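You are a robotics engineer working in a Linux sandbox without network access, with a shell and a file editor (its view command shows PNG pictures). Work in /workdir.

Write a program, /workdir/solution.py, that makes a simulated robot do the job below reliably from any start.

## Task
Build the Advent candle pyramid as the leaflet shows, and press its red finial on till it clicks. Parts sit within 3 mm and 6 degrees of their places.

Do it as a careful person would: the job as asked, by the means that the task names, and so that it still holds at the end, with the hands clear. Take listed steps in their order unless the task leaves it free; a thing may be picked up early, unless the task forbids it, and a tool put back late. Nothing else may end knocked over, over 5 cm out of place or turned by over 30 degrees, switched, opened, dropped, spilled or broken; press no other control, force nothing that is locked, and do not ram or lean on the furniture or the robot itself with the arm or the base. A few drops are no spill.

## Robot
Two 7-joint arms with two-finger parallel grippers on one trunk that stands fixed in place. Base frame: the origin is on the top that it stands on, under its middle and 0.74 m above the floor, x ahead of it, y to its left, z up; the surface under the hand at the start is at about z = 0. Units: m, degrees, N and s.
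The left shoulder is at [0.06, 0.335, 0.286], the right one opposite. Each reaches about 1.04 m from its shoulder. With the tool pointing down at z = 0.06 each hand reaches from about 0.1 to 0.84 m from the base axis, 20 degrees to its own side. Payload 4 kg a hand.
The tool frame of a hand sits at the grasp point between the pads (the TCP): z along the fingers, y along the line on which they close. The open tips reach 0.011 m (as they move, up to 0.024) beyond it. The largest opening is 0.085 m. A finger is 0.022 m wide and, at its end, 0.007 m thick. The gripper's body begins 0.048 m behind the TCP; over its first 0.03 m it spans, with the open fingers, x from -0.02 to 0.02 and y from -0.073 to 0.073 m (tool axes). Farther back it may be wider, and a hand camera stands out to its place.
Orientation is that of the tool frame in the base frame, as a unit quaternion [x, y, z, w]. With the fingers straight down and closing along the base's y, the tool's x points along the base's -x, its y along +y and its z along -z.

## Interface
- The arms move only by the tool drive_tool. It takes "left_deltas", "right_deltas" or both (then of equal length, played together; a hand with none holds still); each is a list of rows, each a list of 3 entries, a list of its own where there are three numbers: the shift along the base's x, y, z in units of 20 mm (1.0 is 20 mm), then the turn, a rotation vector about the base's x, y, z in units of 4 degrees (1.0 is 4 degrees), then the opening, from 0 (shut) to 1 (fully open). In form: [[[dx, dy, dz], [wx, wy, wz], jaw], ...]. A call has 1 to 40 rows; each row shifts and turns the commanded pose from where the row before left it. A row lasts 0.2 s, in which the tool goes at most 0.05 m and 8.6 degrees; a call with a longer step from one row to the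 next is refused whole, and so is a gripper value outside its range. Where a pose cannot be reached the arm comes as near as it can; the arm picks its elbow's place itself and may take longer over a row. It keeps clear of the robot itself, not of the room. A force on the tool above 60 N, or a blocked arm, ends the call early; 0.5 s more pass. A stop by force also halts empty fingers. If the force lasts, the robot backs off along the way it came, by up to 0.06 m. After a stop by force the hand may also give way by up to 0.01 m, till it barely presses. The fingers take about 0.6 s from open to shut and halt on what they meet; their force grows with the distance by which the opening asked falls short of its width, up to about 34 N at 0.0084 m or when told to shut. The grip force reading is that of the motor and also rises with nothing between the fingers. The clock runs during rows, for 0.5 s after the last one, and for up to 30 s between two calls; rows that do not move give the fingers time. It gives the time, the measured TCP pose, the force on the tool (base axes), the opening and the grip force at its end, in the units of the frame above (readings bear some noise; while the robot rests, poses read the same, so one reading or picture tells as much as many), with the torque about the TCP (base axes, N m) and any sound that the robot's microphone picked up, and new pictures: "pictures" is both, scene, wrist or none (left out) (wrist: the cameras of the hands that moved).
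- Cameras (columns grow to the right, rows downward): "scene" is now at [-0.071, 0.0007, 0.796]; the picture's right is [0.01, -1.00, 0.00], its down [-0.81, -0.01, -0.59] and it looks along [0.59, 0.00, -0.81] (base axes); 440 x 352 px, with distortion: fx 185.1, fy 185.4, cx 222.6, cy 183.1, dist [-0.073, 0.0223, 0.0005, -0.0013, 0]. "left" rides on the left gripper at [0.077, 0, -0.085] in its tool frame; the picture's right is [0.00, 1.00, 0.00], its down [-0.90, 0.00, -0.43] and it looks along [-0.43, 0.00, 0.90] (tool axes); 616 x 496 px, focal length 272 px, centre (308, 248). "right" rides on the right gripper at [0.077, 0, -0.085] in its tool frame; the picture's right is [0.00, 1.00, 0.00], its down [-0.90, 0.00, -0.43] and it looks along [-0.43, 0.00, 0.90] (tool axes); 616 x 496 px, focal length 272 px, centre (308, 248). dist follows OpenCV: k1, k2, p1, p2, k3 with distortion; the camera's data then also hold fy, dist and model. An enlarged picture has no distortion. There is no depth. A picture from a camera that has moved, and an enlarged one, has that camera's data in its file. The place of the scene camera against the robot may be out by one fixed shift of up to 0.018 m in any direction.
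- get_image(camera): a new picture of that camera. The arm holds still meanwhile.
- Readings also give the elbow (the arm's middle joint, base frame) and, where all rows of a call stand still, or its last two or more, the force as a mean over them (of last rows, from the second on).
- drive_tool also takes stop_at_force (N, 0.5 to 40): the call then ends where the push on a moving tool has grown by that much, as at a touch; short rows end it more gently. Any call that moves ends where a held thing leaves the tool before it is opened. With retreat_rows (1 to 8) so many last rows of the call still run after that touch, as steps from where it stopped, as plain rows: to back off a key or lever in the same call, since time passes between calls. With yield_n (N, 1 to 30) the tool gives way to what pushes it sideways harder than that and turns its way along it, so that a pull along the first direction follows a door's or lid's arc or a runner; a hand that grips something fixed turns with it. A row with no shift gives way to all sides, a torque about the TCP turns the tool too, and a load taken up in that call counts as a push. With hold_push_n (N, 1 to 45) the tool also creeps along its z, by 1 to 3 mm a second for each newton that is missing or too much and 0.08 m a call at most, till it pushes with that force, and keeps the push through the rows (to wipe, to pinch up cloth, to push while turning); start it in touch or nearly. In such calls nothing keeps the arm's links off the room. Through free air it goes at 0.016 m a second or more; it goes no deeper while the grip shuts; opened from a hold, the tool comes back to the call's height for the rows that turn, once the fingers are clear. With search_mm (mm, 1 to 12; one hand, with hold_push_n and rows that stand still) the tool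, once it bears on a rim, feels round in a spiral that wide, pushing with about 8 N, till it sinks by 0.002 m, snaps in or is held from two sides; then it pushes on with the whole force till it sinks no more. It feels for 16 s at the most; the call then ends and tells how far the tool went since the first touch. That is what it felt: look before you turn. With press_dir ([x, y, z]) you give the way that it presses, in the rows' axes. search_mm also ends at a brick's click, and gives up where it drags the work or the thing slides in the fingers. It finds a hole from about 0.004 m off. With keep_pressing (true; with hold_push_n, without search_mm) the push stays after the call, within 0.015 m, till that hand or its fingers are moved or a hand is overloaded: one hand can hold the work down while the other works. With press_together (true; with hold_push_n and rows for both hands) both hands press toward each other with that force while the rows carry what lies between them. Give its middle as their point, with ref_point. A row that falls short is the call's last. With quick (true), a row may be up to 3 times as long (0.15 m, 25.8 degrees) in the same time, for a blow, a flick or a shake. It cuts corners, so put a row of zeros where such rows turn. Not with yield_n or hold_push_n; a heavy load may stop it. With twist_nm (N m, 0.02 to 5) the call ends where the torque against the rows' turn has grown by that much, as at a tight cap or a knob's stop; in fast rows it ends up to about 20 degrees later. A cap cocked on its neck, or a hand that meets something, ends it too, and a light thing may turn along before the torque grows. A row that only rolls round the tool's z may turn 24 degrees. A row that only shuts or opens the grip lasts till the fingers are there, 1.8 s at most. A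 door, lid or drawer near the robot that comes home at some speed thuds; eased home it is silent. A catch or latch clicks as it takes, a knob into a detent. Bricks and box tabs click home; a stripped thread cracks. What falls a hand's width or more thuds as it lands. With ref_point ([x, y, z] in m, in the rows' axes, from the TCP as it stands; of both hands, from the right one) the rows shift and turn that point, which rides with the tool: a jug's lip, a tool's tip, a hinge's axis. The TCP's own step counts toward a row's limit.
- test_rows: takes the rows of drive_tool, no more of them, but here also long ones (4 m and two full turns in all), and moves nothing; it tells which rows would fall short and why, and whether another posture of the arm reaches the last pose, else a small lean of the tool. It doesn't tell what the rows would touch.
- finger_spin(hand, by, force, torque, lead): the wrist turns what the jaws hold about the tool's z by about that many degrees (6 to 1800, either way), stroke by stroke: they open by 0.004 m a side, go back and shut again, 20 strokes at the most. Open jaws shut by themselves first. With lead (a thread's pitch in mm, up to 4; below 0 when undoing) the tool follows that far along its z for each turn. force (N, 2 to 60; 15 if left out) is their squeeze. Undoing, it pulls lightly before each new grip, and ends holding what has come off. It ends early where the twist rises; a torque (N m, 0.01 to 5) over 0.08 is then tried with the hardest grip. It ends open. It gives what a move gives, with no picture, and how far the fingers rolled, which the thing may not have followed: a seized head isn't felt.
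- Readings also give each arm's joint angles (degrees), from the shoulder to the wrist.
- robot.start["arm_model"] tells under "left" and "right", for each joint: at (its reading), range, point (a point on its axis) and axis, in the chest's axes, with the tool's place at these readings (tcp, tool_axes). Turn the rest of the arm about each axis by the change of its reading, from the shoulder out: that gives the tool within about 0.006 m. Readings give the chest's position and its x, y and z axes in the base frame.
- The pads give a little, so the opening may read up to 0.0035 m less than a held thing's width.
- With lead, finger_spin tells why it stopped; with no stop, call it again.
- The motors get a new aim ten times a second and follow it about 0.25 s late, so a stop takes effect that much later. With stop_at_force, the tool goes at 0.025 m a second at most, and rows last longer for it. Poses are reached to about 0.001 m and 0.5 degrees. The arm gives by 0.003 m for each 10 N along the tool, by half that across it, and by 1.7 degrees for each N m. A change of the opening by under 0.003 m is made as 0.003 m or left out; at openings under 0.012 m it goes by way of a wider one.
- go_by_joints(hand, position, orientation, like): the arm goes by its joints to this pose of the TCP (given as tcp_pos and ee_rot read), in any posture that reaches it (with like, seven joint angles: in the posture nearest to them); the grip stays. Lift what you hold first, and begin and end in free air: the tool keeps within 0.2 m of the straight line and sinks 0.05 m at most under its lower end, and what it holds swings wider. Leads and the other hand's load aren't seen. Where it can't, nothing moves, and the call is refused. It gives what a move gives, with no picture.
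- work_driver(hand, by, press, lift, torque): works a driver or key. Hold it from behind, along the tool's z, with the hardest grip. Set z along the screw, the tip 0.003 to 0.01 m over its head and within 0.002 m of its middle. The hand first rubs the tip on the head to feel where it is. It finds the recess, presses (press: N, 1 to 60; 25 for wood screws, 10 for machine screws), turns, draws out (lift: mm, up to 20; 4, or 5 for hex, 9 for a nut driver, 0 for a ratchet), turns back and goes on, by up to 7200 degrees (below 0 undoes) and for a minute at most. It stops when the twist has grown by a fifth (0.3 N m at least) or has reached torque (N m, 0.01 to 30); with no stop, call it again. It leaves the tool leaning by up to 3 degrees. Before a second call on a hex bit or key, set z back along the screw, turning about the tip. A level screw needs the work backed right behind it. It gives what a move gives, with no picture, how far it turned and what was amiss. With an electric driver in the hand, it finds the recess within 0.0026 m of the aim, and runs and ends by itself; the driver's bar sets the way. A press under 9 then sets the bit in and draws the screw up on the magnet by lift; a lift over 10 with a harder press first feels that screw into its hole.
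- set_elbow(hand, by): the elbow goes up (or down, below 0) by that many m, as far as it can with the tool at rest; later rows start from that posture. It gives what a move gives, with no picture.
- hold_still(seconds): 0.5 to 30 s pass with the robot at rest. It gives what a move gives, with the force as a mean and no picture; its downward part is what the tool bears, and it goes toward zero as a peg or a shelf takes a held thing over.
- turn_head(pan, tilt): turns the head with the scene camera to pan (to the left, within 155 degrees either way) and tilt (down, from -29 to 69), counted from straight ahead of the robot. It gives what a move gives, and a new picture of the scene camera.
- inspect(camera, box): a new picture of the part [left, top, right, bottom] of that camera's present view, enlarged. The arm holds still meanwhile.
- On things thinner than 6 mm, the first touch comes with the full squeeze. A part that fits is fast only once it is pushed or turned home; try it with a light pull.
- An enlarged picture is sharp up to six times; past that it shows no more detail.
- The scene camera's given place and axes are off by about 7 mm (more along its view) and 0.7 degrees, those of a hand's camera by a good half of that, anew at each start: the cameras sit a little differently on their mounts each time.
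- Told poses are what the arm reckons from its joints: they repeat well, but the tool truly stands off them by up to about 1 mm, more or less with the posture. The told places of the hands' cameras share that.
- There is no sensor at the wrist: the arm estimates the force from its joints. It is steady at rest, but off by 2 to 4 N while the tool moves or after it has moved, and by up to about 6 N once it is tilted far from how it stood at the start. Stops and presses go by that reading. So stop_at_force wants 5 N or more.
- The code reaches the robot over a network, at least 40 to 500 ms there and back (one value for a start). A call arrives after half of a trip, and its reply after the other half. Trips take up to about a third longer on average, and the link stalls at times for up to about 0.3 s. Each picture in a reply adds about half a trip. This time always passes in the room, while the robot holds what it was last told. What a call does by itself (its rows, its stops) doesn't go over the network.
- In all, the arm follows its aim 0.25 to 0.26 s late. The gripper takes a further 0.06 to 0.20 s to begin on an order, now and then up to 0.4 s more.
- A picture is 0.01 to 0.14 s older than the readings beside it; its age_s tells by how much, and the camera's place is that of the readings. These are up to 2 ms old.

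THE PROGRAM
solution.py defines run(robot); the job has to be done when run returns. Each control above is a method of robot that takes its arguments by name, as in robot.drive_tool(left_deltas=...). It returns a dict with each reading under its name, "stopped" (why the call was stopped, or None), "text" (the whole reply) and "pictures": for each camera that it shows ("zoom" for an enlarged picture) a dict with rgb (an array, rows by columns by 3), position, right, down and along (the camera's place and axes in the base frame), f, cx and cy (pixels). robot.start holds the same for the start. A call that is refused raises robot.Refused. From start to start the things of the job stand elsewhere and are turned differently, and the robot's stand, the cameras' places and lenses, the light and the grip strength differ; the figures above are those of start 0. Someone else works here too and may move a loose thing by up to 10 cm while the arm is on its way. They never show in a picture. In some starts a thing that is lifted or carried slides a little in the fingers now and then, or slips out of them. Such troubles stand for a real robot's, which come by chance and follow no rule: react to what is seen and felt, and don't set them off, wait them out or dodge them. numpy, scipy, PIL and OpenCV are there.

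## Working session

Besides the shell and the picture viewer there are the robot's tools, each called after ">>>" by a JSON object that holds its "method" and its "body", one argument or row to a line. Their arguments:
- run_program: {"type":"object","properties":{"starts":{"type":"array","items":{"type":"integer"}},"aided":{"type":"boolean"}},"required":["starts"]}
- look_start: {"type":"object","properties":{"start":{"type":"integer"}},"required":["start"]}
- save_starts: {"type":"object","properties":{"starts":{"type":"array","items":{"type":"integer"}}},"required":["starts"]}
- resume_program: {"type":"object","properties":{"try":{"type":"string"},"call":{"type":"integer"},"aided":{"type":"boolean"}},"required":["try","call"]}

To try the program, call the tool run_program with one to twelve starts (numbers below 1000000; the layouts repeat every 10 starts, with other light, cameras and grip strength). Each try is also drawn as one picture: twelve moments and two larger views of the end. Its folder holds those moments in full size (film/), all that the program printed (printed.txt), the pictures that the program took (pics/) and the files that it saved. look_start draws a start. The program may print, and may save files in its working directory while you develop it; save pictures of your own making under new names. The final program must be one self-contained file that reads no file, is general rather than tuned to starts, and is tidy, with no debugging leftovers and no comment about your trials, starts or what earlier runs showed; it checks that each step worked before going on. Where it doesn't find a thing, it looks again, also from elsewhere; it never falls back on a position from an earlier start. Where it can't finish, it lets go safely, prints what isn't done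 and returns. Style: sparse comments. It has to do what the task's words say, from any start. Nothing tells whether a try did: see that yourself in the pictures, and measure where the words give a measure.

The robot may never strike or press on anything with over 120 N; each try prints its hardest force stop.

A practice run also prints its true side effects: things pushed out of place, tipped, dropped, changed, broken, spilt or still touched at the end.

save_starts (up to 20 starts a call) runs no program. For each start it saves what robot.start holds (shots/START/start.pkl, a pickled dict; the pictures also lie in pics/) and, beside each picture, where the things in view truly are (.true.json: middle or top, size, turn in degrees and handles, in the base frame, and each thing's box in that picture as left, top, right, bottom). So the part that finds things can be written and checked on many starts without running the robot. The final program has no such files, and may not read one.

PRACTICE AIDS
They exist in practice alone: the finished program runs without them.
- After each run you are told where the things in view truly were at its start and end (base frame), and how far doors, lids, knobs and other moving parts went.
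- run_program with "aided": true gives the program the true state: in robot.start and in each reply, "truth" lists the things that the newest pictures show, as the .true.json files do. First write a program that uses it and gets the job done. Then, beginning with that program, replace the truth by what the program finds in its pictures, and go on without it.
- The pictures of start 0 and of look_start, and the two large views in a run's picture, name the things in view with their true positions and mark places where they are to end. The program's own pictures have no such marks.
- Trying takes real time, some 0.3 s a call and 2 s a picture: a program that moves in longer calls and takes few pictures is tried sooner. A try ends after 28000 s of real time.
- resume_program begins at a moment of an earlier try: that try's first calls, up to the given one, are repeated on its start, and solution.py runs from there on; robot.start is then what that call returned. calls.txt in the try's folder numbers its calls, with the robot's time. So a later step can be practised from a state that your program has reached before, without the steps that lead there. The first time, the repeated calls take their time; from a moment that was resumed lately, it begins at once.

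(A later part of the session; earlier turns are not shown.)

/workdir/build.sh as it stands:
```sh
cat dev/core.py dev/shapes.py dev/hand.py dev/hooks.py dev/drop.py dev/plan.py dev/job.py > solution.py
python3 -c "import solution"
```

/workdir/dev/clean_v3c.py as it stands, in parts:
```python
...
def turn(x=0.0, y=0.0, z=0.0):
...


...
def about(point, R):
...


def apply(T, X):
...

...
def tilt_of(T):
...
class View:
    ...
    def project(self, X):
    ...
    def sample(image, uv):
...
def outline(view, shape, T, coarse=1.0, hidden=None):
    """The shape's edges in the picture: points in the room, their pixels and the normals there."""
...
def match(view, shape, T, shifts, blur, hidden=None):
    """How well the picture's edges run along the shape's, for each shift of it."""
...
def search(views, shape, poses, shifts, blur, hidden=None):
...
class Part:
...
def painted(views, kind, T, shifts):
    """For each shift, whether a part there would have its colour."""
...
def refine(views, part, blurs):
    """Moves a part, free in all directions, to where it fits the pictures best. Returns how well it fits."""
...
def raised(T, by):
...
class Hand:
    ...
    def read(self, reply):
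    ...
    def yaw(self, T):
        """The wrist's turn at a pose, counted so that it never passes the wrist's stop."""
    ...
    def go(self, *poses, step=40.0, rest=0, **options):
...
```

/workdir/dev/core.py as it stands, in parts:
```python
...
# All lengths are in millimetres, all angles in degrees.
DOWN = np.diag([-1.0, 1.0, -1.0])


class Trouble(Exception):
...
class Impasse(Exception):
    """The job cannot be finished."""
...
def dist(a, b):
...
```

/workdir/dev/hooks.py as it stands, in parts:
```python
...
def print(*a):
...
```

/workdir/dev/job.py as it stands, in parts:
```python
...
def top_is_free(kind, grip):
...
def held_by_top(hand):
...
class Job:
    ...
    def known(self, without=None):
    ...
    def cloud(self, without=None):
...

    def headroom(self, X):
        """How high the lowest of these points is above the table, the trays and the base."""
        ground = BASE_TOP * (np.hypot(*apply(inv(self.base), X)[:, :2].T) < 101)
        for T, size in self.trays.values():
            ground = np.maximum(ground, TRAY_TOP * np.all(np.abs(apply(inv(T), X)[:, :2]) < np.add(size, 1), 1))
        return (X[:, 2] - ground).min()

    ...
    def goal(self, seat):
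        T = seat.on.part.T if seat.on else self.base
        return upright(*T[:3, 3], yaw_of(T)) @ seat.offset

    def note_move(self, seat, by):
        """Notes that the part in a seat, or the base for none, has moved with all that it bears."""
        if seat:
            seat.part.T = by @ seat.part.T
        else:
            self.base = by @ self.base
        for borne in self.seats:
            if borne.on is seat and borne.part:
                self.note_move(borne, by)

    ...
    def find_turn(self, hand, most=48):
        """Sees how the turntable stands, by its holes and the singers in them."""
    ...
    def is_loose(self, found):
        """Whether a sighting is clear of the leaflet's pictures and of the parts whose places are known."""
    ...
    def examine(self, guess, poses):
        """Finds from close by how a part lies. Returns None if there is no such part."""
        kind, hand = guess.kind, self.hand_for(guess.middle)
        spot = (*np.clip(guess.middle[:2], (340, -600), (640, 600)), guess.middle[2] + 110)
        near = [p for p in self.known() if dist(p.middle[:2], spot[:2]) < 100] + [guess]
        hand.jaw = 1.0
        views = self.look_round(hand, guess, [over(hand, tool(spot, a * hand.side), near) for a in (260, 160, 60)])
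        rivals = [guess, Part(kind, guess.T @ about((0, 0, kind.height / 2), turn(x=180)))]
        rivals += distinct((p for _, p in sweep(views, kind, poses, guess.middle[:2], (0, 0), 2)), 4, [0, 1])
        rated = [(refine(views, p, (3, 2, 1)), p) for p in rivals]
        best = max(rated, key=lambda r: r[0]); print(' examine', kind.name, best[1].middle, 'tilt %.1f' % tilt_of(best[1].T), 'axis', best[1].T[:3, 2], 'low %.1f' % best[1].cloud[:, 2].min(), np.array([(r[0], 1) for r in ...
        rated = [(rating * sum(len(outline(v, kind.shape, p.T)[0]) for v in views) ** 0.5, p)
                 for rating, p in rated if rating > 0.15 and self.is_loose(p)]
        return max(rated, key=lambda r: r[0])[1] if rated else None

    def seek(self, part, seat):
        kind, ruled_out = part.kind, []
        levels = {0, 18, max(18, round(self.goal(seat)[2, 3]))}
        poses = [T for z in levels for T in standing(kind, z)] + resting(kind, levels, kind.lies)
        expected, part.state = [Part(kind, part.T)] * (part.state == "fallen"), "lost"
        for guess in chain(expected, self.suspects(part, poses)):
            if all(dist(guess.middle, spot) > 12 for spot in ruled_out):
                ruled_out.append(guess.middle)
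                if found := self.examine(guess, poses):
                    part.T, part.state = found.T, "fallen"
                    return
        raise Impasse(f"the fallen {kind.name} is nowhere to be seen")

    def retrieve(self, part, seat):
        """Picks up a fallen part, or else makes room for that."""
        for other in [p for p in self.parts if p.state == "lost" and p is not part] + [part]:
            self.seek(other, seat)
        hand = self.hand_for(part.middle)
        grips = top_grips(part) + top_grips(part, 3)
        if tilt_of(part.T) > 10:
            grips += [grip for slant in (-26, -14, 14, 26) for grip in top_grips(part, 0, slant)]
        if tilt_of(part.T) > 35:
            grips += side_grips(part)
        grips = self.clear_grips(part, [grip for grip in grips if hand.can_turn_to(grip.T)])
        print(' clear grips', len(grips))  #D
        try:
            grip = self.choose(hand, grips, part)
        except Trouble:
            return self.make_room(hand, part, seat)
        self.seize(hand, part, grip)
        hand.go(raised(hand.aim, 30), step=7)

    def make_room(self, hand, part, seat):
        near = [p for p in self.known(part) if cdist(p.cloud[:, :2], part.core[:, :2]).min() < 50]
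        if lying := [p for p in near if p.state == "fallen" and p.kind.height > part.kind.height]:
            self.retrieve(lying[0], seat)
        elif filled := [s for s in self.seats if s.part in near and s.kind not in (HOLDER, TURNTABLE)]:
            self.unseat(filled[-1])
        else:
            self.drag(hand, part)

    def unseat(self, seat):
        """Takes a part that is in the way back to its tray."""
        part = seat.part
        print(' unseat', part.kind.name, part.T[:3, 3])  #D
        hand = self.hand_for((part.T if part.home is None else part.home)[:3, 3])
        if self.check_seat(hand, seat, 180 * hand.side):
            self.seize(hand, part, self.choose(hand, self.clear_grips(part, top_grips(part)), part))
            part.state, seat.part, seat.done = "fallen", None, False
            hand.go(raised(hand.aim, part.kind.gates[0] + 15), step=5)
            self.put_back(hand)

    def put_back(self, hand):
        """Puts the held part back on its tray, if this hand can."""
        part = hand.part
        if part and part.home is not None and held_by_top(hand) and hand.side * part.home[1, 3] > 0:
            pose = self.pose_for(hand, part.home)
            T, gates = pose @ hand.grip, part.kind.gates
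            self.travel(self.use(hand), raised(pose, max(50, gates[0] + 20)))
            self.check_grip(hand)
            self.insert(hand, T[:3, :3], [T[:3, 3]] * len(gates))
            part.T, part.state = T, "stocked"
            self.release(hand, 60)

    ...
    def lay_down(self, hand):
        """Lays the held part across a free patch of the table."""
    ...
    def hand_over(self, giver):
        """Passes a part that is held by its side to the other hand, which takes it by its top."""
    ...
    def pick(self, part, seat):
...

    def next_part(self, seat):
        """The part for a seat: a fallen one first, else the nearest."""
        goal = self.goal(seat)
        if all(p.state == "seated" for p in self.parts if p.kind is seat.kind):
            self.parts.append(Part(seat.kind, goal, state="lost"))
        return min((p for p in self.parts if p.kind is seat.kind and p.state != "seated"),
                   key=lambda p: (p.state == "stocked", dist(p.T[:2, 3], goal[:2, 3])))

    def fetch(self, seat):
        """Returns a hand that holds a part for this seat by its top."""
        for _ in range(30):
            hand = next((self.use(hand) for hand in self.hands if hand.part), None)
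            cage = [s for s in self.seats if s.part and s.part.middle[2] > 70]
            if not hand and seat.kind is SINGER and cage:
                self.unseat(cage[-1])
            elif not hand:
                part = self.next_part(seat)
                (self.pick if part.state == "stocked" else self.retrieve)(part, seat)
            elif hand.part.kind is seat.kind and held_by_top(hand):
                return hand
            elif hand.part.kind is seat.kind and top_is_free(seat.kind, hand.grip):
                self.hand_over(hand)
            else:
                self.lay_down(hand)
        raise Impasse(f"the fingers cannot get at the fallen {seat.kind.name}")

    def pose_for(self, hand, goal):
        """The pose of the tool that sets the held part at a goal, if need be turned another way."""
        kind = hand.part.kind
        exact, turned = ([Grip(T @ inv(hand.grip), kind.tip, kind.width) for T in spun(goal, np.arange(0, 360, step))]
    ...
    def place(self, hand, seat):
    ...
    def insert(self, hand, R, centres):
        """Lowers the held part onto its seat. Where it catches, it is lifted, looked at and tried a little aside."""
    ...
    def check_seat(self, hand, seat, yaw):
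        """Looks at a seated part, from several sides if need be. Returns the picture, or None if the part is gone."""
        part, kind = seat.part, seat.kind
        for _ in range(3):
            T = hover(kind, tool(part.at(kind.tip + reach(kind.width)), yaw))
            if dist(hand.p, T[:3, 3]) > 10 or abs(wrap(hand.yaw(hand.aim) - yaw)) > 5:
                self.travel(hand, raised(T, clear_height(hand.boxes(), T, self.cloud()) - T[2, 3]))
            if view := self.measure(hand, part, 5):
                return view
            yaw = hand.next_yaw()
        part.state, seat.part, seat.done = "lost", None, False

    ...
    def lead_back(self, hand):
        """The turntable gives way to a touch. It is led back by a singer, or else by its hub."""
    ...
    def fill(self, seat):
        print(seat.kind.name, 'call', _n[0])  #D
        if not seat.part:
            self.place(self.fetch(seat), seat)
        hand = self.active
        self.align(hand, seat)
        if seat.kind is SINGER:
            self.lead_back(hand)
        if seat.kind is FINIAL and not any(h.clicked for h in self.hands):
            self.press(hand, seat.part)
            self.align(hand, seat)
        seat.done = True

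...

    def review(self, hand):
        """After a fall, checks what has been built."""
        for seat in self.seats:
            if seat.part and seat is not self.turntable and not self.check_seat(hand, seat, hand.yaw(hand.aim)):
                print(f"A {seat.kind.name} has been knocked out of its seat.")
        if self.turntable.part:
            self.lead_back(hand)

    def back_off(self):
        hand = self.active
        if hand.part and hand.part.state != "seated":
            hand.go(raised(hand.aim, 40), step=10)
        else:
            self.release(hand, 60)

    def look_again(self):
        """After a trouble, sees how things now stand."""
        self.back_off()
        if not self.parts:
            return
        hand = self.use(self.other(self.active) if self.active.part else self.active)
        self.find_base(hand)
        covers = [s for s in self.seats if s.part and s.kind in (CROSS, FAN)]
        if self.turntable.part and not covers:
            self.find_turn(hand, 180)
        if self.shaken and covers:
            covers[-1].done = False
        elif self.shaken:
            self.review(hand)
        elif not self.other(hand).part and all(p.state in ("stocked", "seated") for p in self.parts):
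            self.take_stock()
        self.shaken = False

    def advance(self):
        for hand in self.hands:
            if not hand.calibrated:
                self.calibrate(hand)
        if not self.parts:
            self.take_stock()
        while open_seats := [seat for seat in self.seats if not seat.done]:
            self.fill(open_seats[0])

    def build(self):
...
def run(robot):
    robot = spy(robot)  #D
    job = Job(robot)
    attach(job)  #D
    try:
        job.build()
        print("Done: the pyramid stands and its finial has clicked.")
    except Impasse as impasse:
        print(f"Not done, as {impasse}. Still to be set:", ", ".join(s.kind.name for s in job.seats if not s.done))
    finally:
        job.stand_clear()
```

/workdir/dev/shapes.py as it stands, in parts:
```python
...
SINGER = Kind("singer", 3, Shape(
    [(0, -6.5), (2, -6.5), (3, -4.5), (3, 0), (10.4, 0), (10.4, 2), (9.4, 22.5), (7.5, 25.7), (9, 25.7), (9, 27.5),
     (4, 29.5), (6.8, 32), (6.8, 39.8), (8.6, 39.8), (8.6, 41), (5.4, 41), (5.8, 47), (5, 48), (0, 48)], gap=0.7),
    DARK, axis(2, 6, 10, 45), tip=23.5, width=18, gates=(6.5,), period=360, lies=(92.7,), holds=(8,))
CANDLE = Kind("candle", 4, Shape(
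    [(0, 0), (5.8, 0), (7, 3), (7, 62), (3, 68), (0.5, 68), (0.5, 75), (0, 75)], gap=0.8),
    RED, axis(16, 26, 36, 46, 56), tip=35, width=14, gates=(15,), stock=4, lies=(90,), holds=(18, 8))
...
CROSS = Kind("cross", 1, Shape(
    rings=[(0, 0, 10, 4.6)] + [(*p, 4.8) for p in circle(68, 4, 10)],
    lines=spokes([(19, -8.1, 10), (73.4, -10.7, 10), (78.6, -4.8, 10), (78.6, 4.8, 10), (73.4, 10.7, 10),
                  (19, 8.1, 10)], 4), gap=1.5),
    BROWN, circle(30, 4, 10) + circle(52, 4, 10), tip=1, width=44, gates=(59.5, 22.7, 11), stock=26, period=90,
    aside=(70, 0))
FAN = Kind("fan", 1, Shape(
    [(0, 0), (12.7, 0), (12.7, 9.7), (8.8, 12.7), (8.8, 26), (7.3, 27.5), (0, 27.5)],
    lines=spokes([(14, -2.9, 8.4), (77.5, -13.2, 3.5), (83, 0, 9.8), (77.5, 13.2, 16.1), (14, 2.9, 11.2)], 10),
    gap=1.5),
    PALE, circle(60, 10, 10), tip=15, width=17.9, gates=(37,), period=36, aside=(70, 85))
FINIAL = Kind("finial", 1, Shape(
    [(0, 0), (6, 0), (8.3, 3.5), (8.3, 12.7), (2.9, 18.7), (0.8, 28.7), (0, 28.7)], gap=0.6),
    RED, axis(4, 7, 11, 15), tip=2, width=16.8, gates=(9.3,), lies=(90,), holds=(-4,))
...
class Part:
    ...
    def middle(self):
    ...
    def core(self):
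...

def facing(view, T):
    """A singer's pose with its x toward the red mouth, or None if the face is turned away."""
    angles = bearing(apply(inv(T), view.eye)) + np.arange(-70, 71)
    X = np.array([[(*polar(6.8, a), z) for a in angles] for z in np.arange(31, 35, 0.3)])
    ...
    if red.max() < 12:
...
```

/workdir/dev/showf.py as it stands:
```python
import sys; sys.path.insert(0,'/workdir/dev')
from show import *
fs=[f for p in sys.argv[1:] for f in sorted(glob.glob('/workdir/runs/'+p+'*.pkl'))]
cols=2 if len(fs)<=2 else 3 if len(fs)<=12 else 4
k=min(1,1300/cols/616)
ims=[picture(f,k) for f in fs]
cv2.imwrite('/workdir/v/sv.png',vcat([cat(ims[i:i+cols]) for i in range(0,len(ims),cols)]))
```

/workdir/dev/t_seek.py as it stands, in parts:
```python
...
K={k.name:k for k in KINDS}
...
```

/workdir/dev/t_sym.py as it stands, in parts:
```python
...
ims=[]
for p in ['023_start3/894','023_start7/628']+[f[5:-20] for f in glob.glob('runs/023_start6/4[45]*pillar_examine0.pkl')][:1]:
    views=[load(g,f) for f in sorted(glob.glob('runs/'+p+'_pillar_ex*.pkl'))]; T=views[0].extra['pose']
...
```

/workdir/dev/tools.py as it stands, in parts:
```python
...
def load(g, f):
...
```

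```bash
cd /workdir && cat > dev/t_pm.py <<'E'
import sys; sys.path.insert(0,'/workdir/dev')
from t_seek import *
from collections import Counter
n,bad=Counter(),[]
for f in sorted(glob.glob('runs/02[45]_*/*_measure.pkl')+glob.glob('runs/030_start50[459]*/*_measure.pkl')):
    kind=K[f.split('_')[-2]]
    v=load(g,f); T=v.extra['pose']; n[kind.name]+=1
    if not painted([v],kind,T,np.zeros((1,3)))[0]:
        X=apply(T,kind.spots); l,a,b=np.median(v.sample(v.lab,v.project(X)[None]),1)[0]
        bad.append('%s h%.0f s%.2f sc%.2f'%(f[5:-12],np.degrees(np.arctan2(b,a)),np.hypot(a,b)/(l+16),match(v,kind.shape,T,np.zeros((1,3)),1)[0]))
print(n); print(len(bad)); print('\n'.join(bad[:50]))
E
python3 dev/t_pm.py; python3 dev/showf.py $(cd runs; ls 030_start505/*finial_{offered,grip,measure}*.pkl | sed 's/.pkl//' | head -9)
```

```text
Counter({'holder': 238, 'pillar': 229, 'singer': 204, 'candle': 157, 'finial': 62, 'turntable': 58, 'fan': 42, 'cross': 39, 'shaft': 38})
12
030_start504/406_holder h87 s0.44 sc0.11
030_start504/408_holder h77 s0.43 sc0.56
030_start504/412_holder h74 s0.33 sc0.54
030_start505/643_finial h63 s0.50 sc0.15
030_start505/645_finial h78 s0.26 sc0.33
030_start505/683_finial h54 s0.58 sc0.36
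030_start505/685_finial h77 s0.35 sc0.33
030_start505/724_finial h58 s0.33 sc0.31
030_start505/726_finial h73 s0.46 sc0.14
030_start505/728_finial h70 s0.49 sc0.16
030_start509/074_holder h68 s0.40 sc0.06
030_start509/286_candle h79 s0.31 sc0.24
```

View /workdir/v/sv.png

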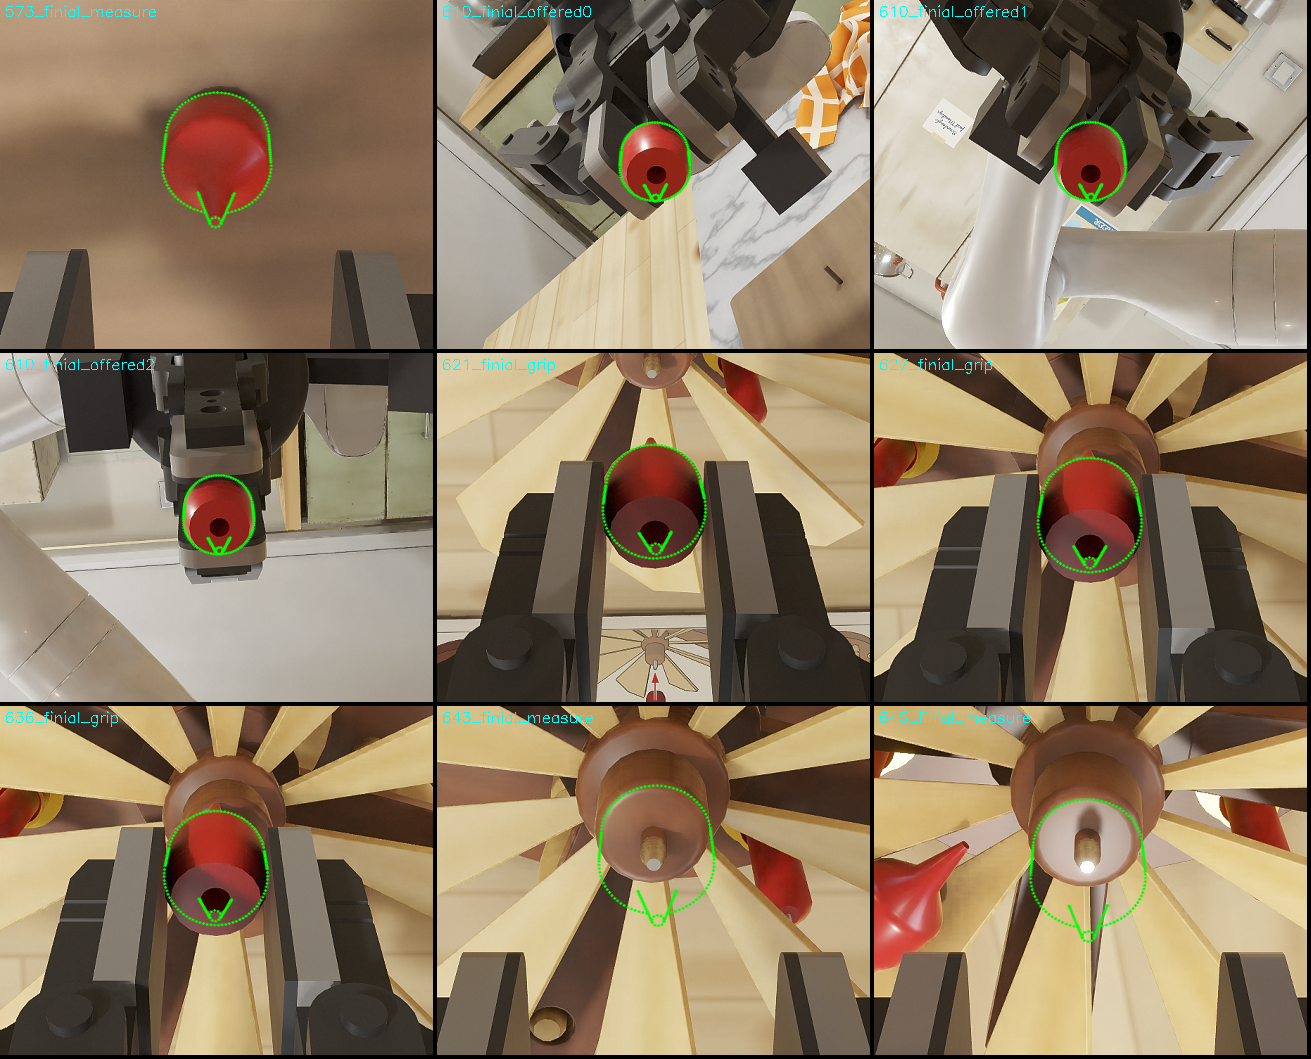

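```bash
cd /workdir && python3 dev/showf.py $(cd runs; ls 030_start505/*finial_examine*.pkl | sed 's/.pkl//' | head -3) $(cd runs; ls 030_start504/*finial_examine*.pkl | sed 's/.pkl//' | head -3) 030_start504/406_ 030_start504/408_ 030_start504/412_; grep -h "examine finial" runs/0[23]*/log.txt | cut -c1-190
```

```text
 examine finial [555.82 143.97   1.6 ] tilt 178.7 axis [-0.02 -0.02 -1.  ] low -12.8 [0.29 1.   0.78 1.   0.36 1.   0.78 1.   0.78 1.   0.78 1.  ]
 examine finial [554.95 145.57   1.54] tilt 178.3 axis [-0.01  0.03 -1.  ] low -12.8 [0.73 1.   0.29 1.   0.25 1.   0.13 1.   0.13 1.   0.73 1.  ]
 examine finial [571.25 239.97  17.5 ] tilt 179.6 axis [-0.01 -0.   -1.  ] low 3.1 [0.24 1.   0.63 1.   0.38 1.   0.12 1.   0.66 1.   0.63 1.  ]
 examine finial [573.88 238.    17.1 ] tilt 179.5 axis [ 0.01  0.01 -1.  ] low 2.7 [0.73 1.   0.22 1.   0.4  1.   0.73 1.   0.72 1.   0.73 1.  ]
 examine finial [576.82 236.7   17.38] tilt 178.1 axis [ 0.01  0.03 -1.  ] low 3.0 [0.64 1.   0.21 1.   0.33 1.   0.61 1.   0.14 1.   0.63 1.  ]
 examine finial [582.06 234.63  18.08] tilt 179.1 axis [-0.01 -0.01 -1.  ] low 3.7 [0.81 1.   0.23 1.   0.44 1.   0.8  1.   0.81 1.   0.81 1.  ]
 examine finial [585.35 235.1   16.87] tilt 178.2 axis [ 0.    0.03 -1.  ] low 2.5 [0.62 1.   0.33 1.   0.35 1.   0.63 1.   0.63 1.   0.63 1.  ]
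 examine finial [593.5  230.95  17.39] tilt 178.9 axis [-0.01  0.01 -1.  ] low 3.0 [0.79 1.   0.41 1.   0.44 1.   0.79 1.   0.8  1.   0.81 1.  ]
 examine finial [594.05 228.03  17.84] tilt 179.7 axis [ 0. -0. -1.] low 3.5 [0.79 1.   0.21 1.   0.24 1.   0.8  1.   0.79 1.   0.8  1.  ]
 examine finial [594.53 229.3   17.01] tilt 178.6 axis [-0.02  0.02 -1.  ] low 2.6 [0.69 1.   0.31 1.   0.23 1.   0.69 1.   0.15 1.   0.69 1.  ]
 examine finial [601.36 232.52  18.03] tilt 178.5 axis [ 0.01  0.02 -1.  ] low 3.7 [0.74 1.   0.37 1.   0.26 1.   0.75 1.   0.15 1.   0.75 1.  ]
 examine finial [609.19 230.89  16.99] tilt 179.4 axis [ 0.01  0.   -1.  ] low 2.6 [0.75 1.   0.4  1.   0.49 1.   0.76 1.   0.75 1.   0.75 1.  ]
 examine finial [611.23 228.45  17.42] tilt 179.3 axis [ 0.01  0.01 -1.  ] low 3.1 [0.78 1.   0.26 1.   0.44 1.   0.77 1.   0.77 1.   0.76 1.  ]
 examine finial [613.35 228.38  17.69] tilt 178.9 axis [ 0.02  0.01 -1.  ] low 3.3 [0.58 1.   0.27 1.   0.3  1.   0.59 1.   0.57 1.   0.57 1.  ]
 examine finial [618.74 227.39  17.88] tilt 179.0 axis [ 0.02  0.   -1.  ] low 3.5 [0.63 1.   0.25 1.   0.25 1.   0.63 1.   0.64 1.   0.63 1.  ]
 examine finial [620.14 225.27  17.2 ] tilt 178.8 axis [ 0.02  0.01 -1.  ] low 2.9 [0.76 1.   0.27 1.   0.34 1.   0.73 1.   0.75 1.   0.76 1.  ]
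 examine finial [622.53 225.28  17.29] tilt 179.5 axis [ 0.   -0.01 -1.  ] low 2.9 [0.76 1.   0.24 1.   0.23 1.   0.76 1.   0.76 1.   0.76 1.  ]
 examine finial [542.69 -10.67 186.77] tilt 24.1 axis [-0.27  0.31  0.91] low 171.4 [0.17 1.   0.1  1.   0.16 1.   0.05 1.   0.08 1.   0.19 1.  ]
 examine finial [547.62 -12.87 185.41] tilt 31.9 axis [ 0.52 -0.08  0.85] low 170.1 [0.53 1.   0.34 1.   0.2  1.   0.06 1.   0.38 1.   0.52 1.  ]
 examine finial [543.87  -9.11 184.68] tilt 29.7 axis [ 0.5  -0.01  0.87] low 169.4 [0.49 1.   0.35 1.   0.15 1.   0.5  1.   0.18 1.   0.5  1.  ]
 examine finial [547.69  -8.83 183.75] tilt 66.6 axis [ 0.91 -0.13  0.4 ] low 172.2 [0.39 1.   0.06 1.   0.39 1.   0.11 1.   0.14 1.   0.07 1.  ]
 examine finial [538.18 -31.73 194.17] tilt 36.3 axis [0.46 0.37 0.81] low 179.1 [0.06 1.   0.07 1.   0.13 1.   0.14 1.   0.15 1.   0.14 1.  ]
 examine finial [625.83  95.79   7.82] tilt 92.3 axis [ 0.38 -0.93 -0.04] low -0.4 [0.56 1.   0.22 1.   0.57 1.   0.55 1.   0.2  1.   0.11 1.  ]
 examine finial [548.07 157.89   1.08] tilt 178.6 axis [ 0.02 -0.01 -1.  ] low -13.3 [0.28 1.   0.64 1.   0.3  1.   0.59 1.   0.63 1.   0.58 1.  ]
 examine finial [545.97 125.71   7.06] tilt 91.2 axis [-0.   -1.   -0.02] low -1.2 [0.02 1.   0.01 1.   0.58 1.   0.23 1.   0.15 1.   0.21 1.  ]
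 examine finial [565.6  214.16  18.04] tilt 178.8 axis [-0.    0.02 -1.  ] low 3.7 [0.51 1.   0.81 1.   0.2  1.   0.83 1.   0.8  1.   0.82 1.  ]
 examine finial [557.24 -40.1  177.77] tilt 87.0 axis [-0.83 -0.56  0.05] low 168.9 [0.69 1.   0.13 1.   0.7  1.   0.07 1.   0.7  1.   0.06 1.  ]
```

View /workdir/v/sv.png

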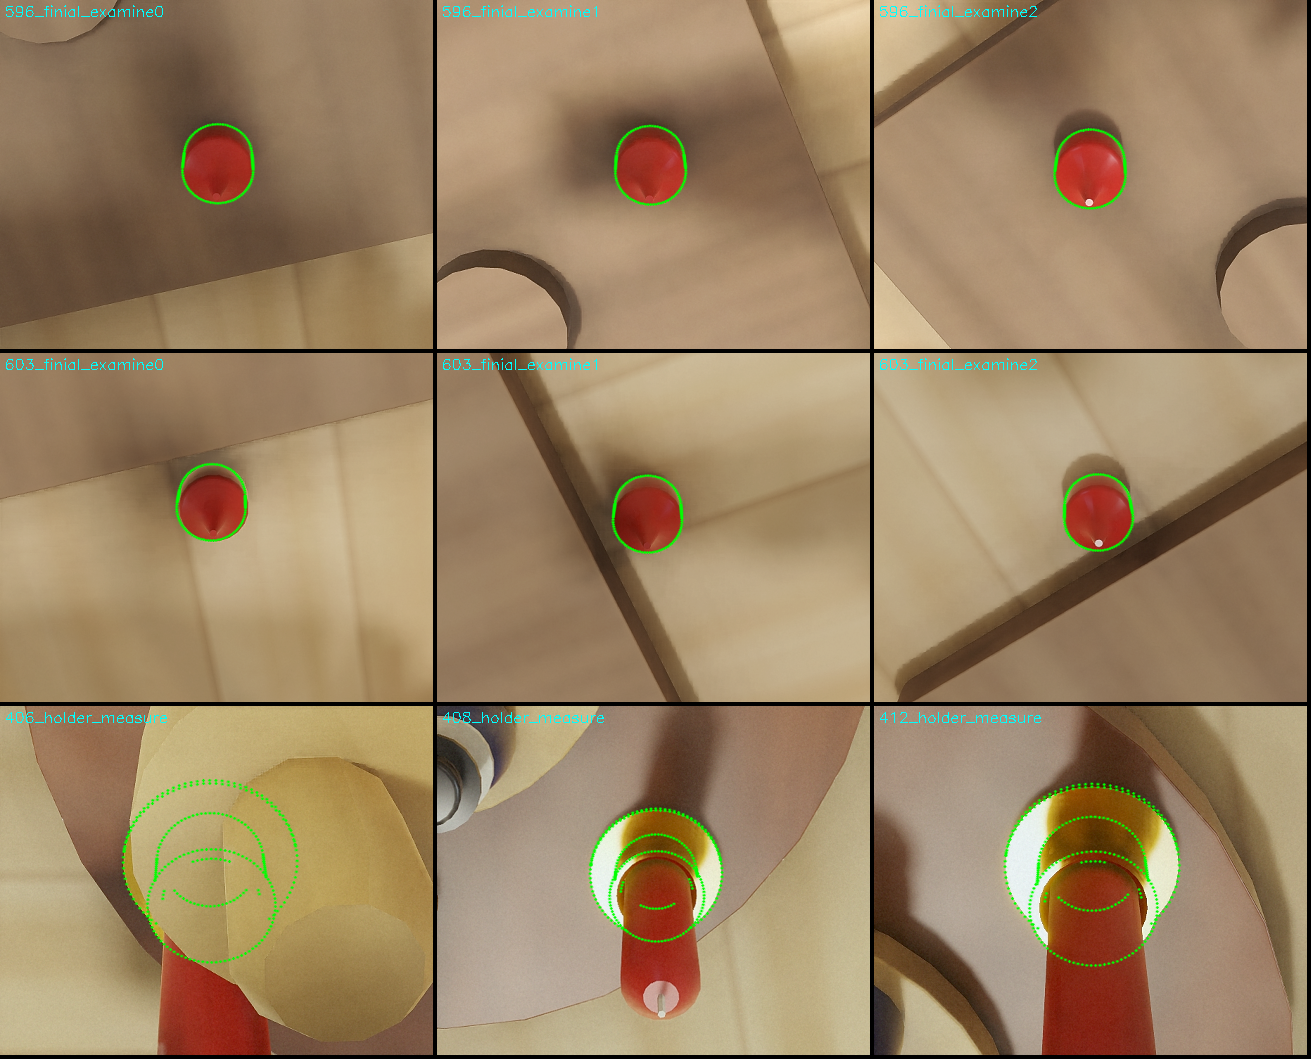

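```bash
cd /workdir && grep -H "examine" runs/02[3-9]*/log.txt runs/030*/log.txt | grep -v finial | awk '{for(i=1;i<=NF;i++) if($i=="tilt" && $(i+1)>150) print}' | python3 -c "
import sys,re
for l in sys.stdin:
    v=[float(x) for x in re.search(r'low \S+ \[(.*)\]',l)[1].split()][::2]
    if max(v)>0.2: print(l.split('/')[1], re.sub(r'\s+',' ',l.split('examine')[1].split('axis')[0]), re.search(r'low \S+',l)[0], v)
"; python3 dev/showf.py $(cd runs; ls 026_start4/*candle_examine*.pkl | sed 's/.pkl//' | head -3)
```

```text
023_start3  holder [518.5 -46.3 11.69] tilt 159.5  low -0.4 [0.26]
023_start4  holder [ 546.57 -109.93 27.38] tilt 170.6  low 16.6 [0.68]
023_start4  holder [502.66 -35.78 9.66] tilt 159.5  low -2.4 [0.27]
023_start4  holder [ 547.25 -110.17 27.74] tilt 172.5  low 17.3 [0.67]
023_start4  holder [ 546.13 -110.6 28.31] tilt 175.3  low 18.2 [0.68]
023_start4  holder [ 546.9 -110.08 27.69] tilt 173.0  low 17.3 [0.68]
023_start4  holder [502. -35.42 10.21] tilt 159.4  low -1.9 [0.27]
023_start4  holder [ 547.08 -110.05 27.62] tilt 172.5  low 17.2 [0.68]
023_start4  holder [502.95 -35.92 10.08] tilt 158.4  low -2.0 [0.27]
023_start6  holder [530.67 -35.38 11.18] tilt 163.2  low -0.5 [0.27]
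023_start7  holder [ 429.03 -128.48 8.45] tilt 179.5  low -0.9 [0.76]
023_start8  holder [ 538.78 -306.56 24.72] tilt 178.7  low 15.2 [0.46]
023_start8  holder [ 598.69 -357.94 39.22] tilt 151.4  low 26.3 [0.19, 0.29]
023_start8  holder [ 642.07 -129.98 -13.92] tilt 164.4  low -25.5 [0.21]
023_start8  holder [ 538.57 -307.88 22.36] tilt 176.3  low 12.5 [0.44]
026_start4  candle [577.77 229.7 43.81] tilt 179.6  low 6.3 [0.55, 0.57, 0.55, 0.55, 0.02, 0.02]
026_start7  candle [510.51 323.67 43.73] tilt 179.9  low 6.2 [0.6, 0.61, 0.6, 0.6, 0.02, 0.02]
028_start0  turntable [ 456.04 -175.64 15.02] tilt 179.7  low -0.5 [0.43, 0.11, 0.11, 0.43, 0.43, 0.44]
028_start0  turntable [ 455.99 -175.85 14.6 ] tilt 179.4  low -1.0 [0.47, 0.09, 0.09, 0.46, 0.46, 0.46]
030_start505  turntable [ 486.51 -165.45 15.75] tilt 179.8  low 0.2 [0.68, 0.16, 0.16, 0.67, 0.68, 0.67]
030_start506  cross [496.1 -72.08 43.52] tilt 168.6  low 25.5 [0.48, 0.49, 0.48, 0.49, 0.48, 0.48]
```

View /workdir/v/sv.png

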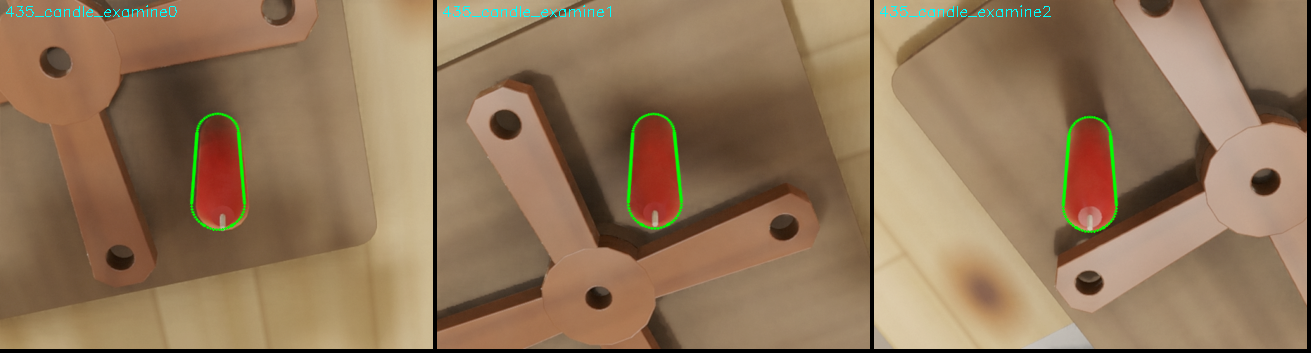

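```bash
cd /workdir && cat > dev/t_flip.py <<'E'
import sys; sys.path.insert(0,'/workdir/dev')
from t_seek import *
for f in sorted(glob.glob('runs/02[3-9]*/*_examine0.pkl')+glob.glob('runs/03*/*_examine0.pkl')):
    kind=K[f.split('_')[-2]]
    if kind.name not in sys.argv[1:]: continue
    v0=load(g,f); T=v0.extra['pose']
    if match(v0,kind.shape,T,np.zeros((1,3)),1)[0]<0.5: continue
    views=[v0]+[load(g,f.replace('examine0','examine%d'%k)) for k in (1,2)]
    out=[]
    for U in (T,T@about((0,0,kind.height/2),turn(x=180))):
        p=Part(kind,U); r=refine(views,p,(3,2,1)); n=sum(len(outline(v,kind.shape,p.T)[0]) for v in views)
        out.append('t%3.0f low%4.0f r%.2f w%4.1f'%(tilt_of(p.T),p.cloud[:,2].min(),r,r*n**.5))
    print(f[5:-13],' | '.join(out),flush=True)
E
timeout 550 python3 dev/t_flip.py candle finial | awk '{k=$1; sub(/\/.*/,"",k); c[k]++; if(c[k]<=3) print}'
```

```text
023_start0/373_candle t 90 low  -2 r0.56 w14.3 | t 90 low  -2 r0.36 w 9.3
023_start0/389_candle t 45 low 140 r0.55 w13.9 | t135 low 136 r0.54 w13.5
023_start3/757_candle t107 low  -1 r0.57 w14.8 | t 73 low  -1 r0.39 w10.0
023_start3/775_candle t 53 low 140 r0.53 w13.6 | t127 low 139 r0.51 w12.7
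023_start4/612_candle t  0 low  17 r0.58 w14.7 | t180 low   7 r0.60 w15.0
023_start6/379_candle t 90 low  20 r0.62 w15.9 | t 89 low  19 r0.40 w10.4
023_start6/410_candle t 90 low  20 r0.44 w11.3 | t 89 low  20 r0.33 w 8.4
023_start7/485_candle t  0 low  17 r0.70 w17.8 | t180 low   7 r0.71 w17.6
023_start8/1146_candle t  0 low  20 r0.67 w17.2 | t180 low  10 r0.70 w17.3
026_start4/435_candle t180 low   7 r0.51 w12.7 | t  0 low  17 r0.52 w13.3
026_start6/398_candle t110 low  20 r0.69 w17.8 | t 70 low  20 r0.47 w12.3
026_start7/466_candle t180 low   6 r0.62 w15.3 | t  0 low  16 r0.60 w15.3
028_start3/587_finial t179 low -13 r0.78 w14.6 | t 13 low  -1 r0.32 w 6.7
028_start3/607_finial t178 low -13 r0.73 w13.7 | t 10 low  -1 r0.32 w 6.9
028_start5/600_finial t178 low   3 r0.64 w12.0 | t 18 low  15 r0.26 w 5.8
028_start5/620_finial t179 low   3 r0.72 w13.5 | t  6 low  15 r0.38 w 8.4
028_start5/650_finial t178 low   3 r0.64 w12.0 | t  1 low  15 r0.41 w 9.0
028_start6/578_finial t 32 low 170 r0.53 w11.6 | t163 low 160 r0.38 w 7.1
028_start6/588_finial t 30 low 170 r0.52 w11.4 | t169 low 159 r0.38 w 7.1
028_start6/598_finial t 66 low 172 r0.39 w 8.6 | t110 low 175 r0.07 w 1.5
030_start504/603_finial t179 low -13 r0.63 w11.7 | t 13 low  -1 r0.28 w 6.1
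030_start504/613_finial t 91 low  -1 r0.60 w12.6 | t 20 low  -0 r0.24 w 5.2
030_start505/596_finial t179 low   4 r0.81 w15.2 | t 20 low  16 r0.26 w 5.5
030_start505/744_finial t 87 low 169 r0.70 w14.7 | t 97 low 166 r0.14 w 3.0
```

```bash
cd /workdir && cp dev/job.py dev/job_v3d.py && python3 - <<'E'
s=open('dev/job.py').read()
def rep(old,new,count=1):
    global s
    assert s.count(old)==count,(s.count(old),old)
    s=s.replace(old,new)

rep('''        T = seat.on.part.T if seat.on else self.base
''','''        T = self.base if not seat.on else seat.on.part.T if seat.on.part else self.goal(seat.on)
''')
rep('''    def note_move(self, seat, by):''','''    def open_seats(self):
        return [seat for seat in self.seats if not seat.done]

    def note_move(self, seat, by):''')

rep('''                 for rating, p in rated if rating > 0.15 and self.is_loose(p)]
        return max(rated, key=lambda r: r[0])[1] if rated else None
''','''                 for rating, p in rated if rating > 0.15 and self.is_loose(p) and painted(views, kind, p.T, STILL)[0]]
        return righted(max(rated, key=lambda r: r[0])[1]) if rated else None
''')
rep('''    def seek(self, part, seat):
        kind, ruled_out = part.kind, []
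        levels = {0, 18, max(18, round(self.goal(seat)[2, 3]))}
''','''    def seek(self, part):
        kind, ruled_out = part.kind, []
        levels = {0, 18} | {max(18, round(self.goal(seat)[2, 3])) for seat in self.seats if seat.kind is kind}
''')
rep('''    def retrieve(self, part, seat):
        """Picks up a fallen part, or else makes room for that."""
        for other in [p for p in self.parts if p.state == "lost" and p is not part] + [part]:
            self.seek(other, seat)
''','''    def retrieve(self, part):
        """Picks up a fallen part, or else makes room for that."""
        self.seek(part)
''')
rep("            return self.make_room(hand, part, seat)","            return self.make_room(hand, part)")
old=s[s.index('    def make_room(self'):s.index('        elif filled :=')]
new='''    def make_room(self, hand, part):
        near = self.beside(part.core, 50, part)
        if lying := [p for p in near if p.state == "fallen"
                     and (p.kind.height, p.middle[2]) > (part.kind.height, part.middle[2])]:
            self.retrieve(lying[0])
'''
s=s.replace(old,new)
rep('''    def headroom(self, X):''','''    def beside(self, X, within, without=None):
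        """The parts that come so close to these points, seen from above."""
        return [p for p in self.known(without) if cdist(p.cloud[:, :2], X[:, :2]).min() < within]

    def headroom(self, X):''')
rep('''            hand.go(raised(hand.aim, part.kind.gates[0] + 15), step=5)
            self.put_back(hand)
''','''            hand.go(raised(hand.aim, part.kind.gates[0] + 15), step=5)
            self.put_back(hand)
            self.lay_down(hand)
''')
rep('''            pose = self.pose_for(hand, part.home)
            T, gates''','''            pose, part.home = self.pose_for(hand, part.home), None
            T, gates''')

old=s[s.index('    def next_part(self'):s.index('    def fetch(self')]
new='''    def next_part(self, seat):
        """The part to take up for a seat: one that lies over it, else one that has fallen, else the nearest."""
        goal = self.goal(seat)
        if all(p.state == "seated" for p in self.parts if p.kind is seat.kind):
            self.parts.append(Part(seat.kind, goal, state="lost"))
        lying = [p for p in self.beside(goal[None, :3, 3], seat.kind.radius + 15) if p.state == "fallen"]
        return min(lying or (p for p in self.parts if p.kind is seat.kind and p.state != "seated"),
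                   key=lambda p: (p.state == "stocked", dist(p.T[:2, 3], goal[:2, 3])))

'''
s=s.replace(old,new)
old=s[s.index('            if not hand and seat.kind is SINGER and cage:'):s.index('        raise Impasse(f"the fingers cannot')]
new='''            if not hand and seat.kind is SINGER and cage:
                self.unseat(cage[-1])
            elif not hand and (part := self.next_part(seat)).state == "stocked":
                self.pick(part, seat)
            elif not hand:
                self.retrieve(part)
            elif hand.part.kind is not seat.kind:
                self.put_back(hand)
                self.lay_down(hand)
            elif held_by_top(hand):
                return hand
            elif top_is_free(seat.kind, hand.grip):
                self.hand_over(hand)
            else:
                self.lay_down(hand)
'''
s=s.replace(old,new)
rep('''        part.state, seat.part, seat.done = "lost", None, False''','''        part.state, seat.part, seat.done = "fallen", None, False''')
rep('''        if not seat.part:
            self.place(self.fetch(seat), seat)
''','''        if not seat.part:
            hand = self.fetch(seat)
            if seat is not self.open_seats()[0]:
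                return
            self.place(hand, seat)
''')
rep('''        while open_seats := [seat for seat in self.seats if not seat.done]:
            self.fill(open_seats[0])
''','''        while seats := self.open_seats():
            self.fill(seats[0])
''')
rep('''", ".join(s.kind.name for s in job.seats if not s.done))''','''", ".join(s.kind.name for s in job.open_seats()))''')

old=s[s.index('    def review(self'):s.index('    def back_off(self')]
new='''    def review(self, hand):
        """After a fall, checks what has been built, as far as it is not covered, and finds what is astray."""
        filled = [s for s in self.seats if s.part]
        if covers := [s for s in filled if s.kind in (CROSS, FAN)]:
            covers[-1].done, filled = False, []
        for seat in reversed(filled):
            bears = seat is self.turntable or any(s.on is seat and s.part for s in filled)
            if not bears and not self.check_seat(hand, seat, hand.yaw(hand.aim)):
                print(f"A {seat.kind.name} has been knocked out of its seat.")
        astray = [p for state in ("lost", "fallen") for p in self.parts if p.state == state]
        for part in astray if len(astray) > 1 else []:
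            self.seek(part)
        if self.turntable in filled and len(astray) < 2:
            self.lead_back(self.active)

'''
s=s.replace(old,new)
old=s[s.index('        covers = [s for s in self.seats if s.part and s.kind in (CROSS, FAN)]\n        if self.turntable.part and not covers'):s.index('        elif not self.other(hand).part and all')]
new='''        if self.turntable.part and not any(s.part for s in self.seats if s.kind in (CROSS, FAN)):
            self.find_turn(hand, 180)
        if self.shaken:
            self.review(hand)
'''
s=s.replace(old,new)
open('dev/job.py','w').write(s)

s=open('dev/shapes.py').read()
rep('''def facing(view, T):''','''def righted(part):
    """From above, a candle or the finial looks the same either way up. But neither can stand on its tip."""
    if part.kind in (CANDLE, FINIAL) and tilt_of(part.T) > 150:
        r, z = part.kind.shape.profile.T
        part.T = part.T @ about((0, 0, z[r == r.max()].mean()), turn(x=180))
    return part


def facing(view, T):''')
open('dev/shapes.py','w').write(s)
s=open('dev/core.py').read()
rep('''DOWN = np.diag([-1.0, 1.0, -1.0])
''','''DOWN = np.diag([-1.0, 1.0, -1.0])
STILL = np.zeros((1, 3))
''')
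open('dev/core.py','w').write(s)
E
sh build.sh; sed -n '/    def lead_back/,/    def press/p;/    def fill/,/def run/p' dev/job.py | grep -v '#D$'
```

```text
    def lead_back(self, hand):
        """The turntable gives way to a touch. It is led back by a singer, or else by its hub."""
        table = self.turntable.part
        handles = [s.part for s in self.seats if s.kind is SINGER and s.part] or [table]
        for _ in range(6):
            off = wrap(yaw_of(self.base) - yaw_of(table.T), 120)
            handle = max(handles, key=lambda p: len(self.clear_grips(p, top_grips(p))))
            if abs(off) < 3 or not self.clear_grips(handle, top_grips(handle)):
                return
            by = about(table.T[:3, 3], turn(z=np.clip(off, -20, 20)))
            self.twist(hand, handle, by)
            self.note_move(self.turntable, by)
            self.find_turn(hand)

    def press(self, hand, part):
    def fill(self, seat):
        if not seat.part:
            hand = self.fetch(seat)
            if seat is not self.open_seats()[0]:
                return
            self.place(hand, seat)
        hand = self.active
        self.align(hand, seat)
        if seat.kind is SINGER:
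            self.lead_back(hand)
        if seat.kind is FINIAL and not any(h.clicked for h in self.hands):
            self.press(hand, seat.part)
            self.align(hand, seat)
        seat.done = True

    # ------------------------------------------------------------ the whole

    def review(self, hand):
        """After a fall, checks what has been built, as far as it is not covered, and finds what is astray."""
        filled = [s for s in self.seats if s.part]
        if covers := [s for s in filled if s.kind in (CROSS, FAN)]:
            covers[-1].done, filled = False, []
        for seat in reversed(filled):
            bears = seat is self.turntable or any(s.on is seat and s.part for s in filled)
            if not bears and not self.check_seat(hand, seat, hand.yaw(hand.aim)):
                print(f"A {seat.kind.name} has been knocked out of its seat.")
        astray = [p for state in ("lost", "fallen") for p in self.parts if p.state == state]
        for part in astray if len(astray) > 1 else []:
            self.seek(part)
        if self.turntable in filled and len(astray) < 2:
            self.lead_back(self.active)

    def back_off(self):
        hand = self.active
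        if hand.part and hand.part.state != "seated":
            hand.go(raised(hand.aim, 40), step=10)
        else:
            self.release(hand, 60)

    def look_again(self):
        """After a trouble, sees how things now stand."""
        self.back_off()
        if not self.parts:
            return
        hand = self.use(self.other(self.active) if self.active.part else self.active)
        self.find_base(hand)
        if self.turntable.part and not any(s.part for s in self.seats if s.kind in (CROSS, FAN)):
            self.find_turn(hand, 180)
        if self.shaken:
            self.review(hand)
        elif not self.other(hand).part and all(p.state in ("stocked", "seated") for p in self.parts):
            self.take_stock()
        self.shaken = False

    def advance(self):
        for hand in self.hands:
            if not hand.calibrated:
                self.calibrate(hand)
        if not self.parts:
            self.take_stock()
        while seats := self.open_seats():
            self.fill(seats[0])

    def build(self):
        for attempt in range(20):
            try:
                if attempt:
                    self.look_again()
                return self.advance()
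            except self.troubles as trouble:
                print("Trouble:", trouble)
                self.shaken |= isinstance(trouble, Slip)
        raise Impasse("too many troubles")

    def stand_clear(self):
        """Sets down what the hands still hold, and takes them away."""
        hands = self.active, self.other(self.active)
        for step in [self.back_off] + [partial(s, hand) for hand in hands
                                       for s in (self.put_back, self.lay_down, self.park)]:
            try:
                step()
            except self.troubles as trouble:
                print("Trouble:", trouble)


def run(robot):
```

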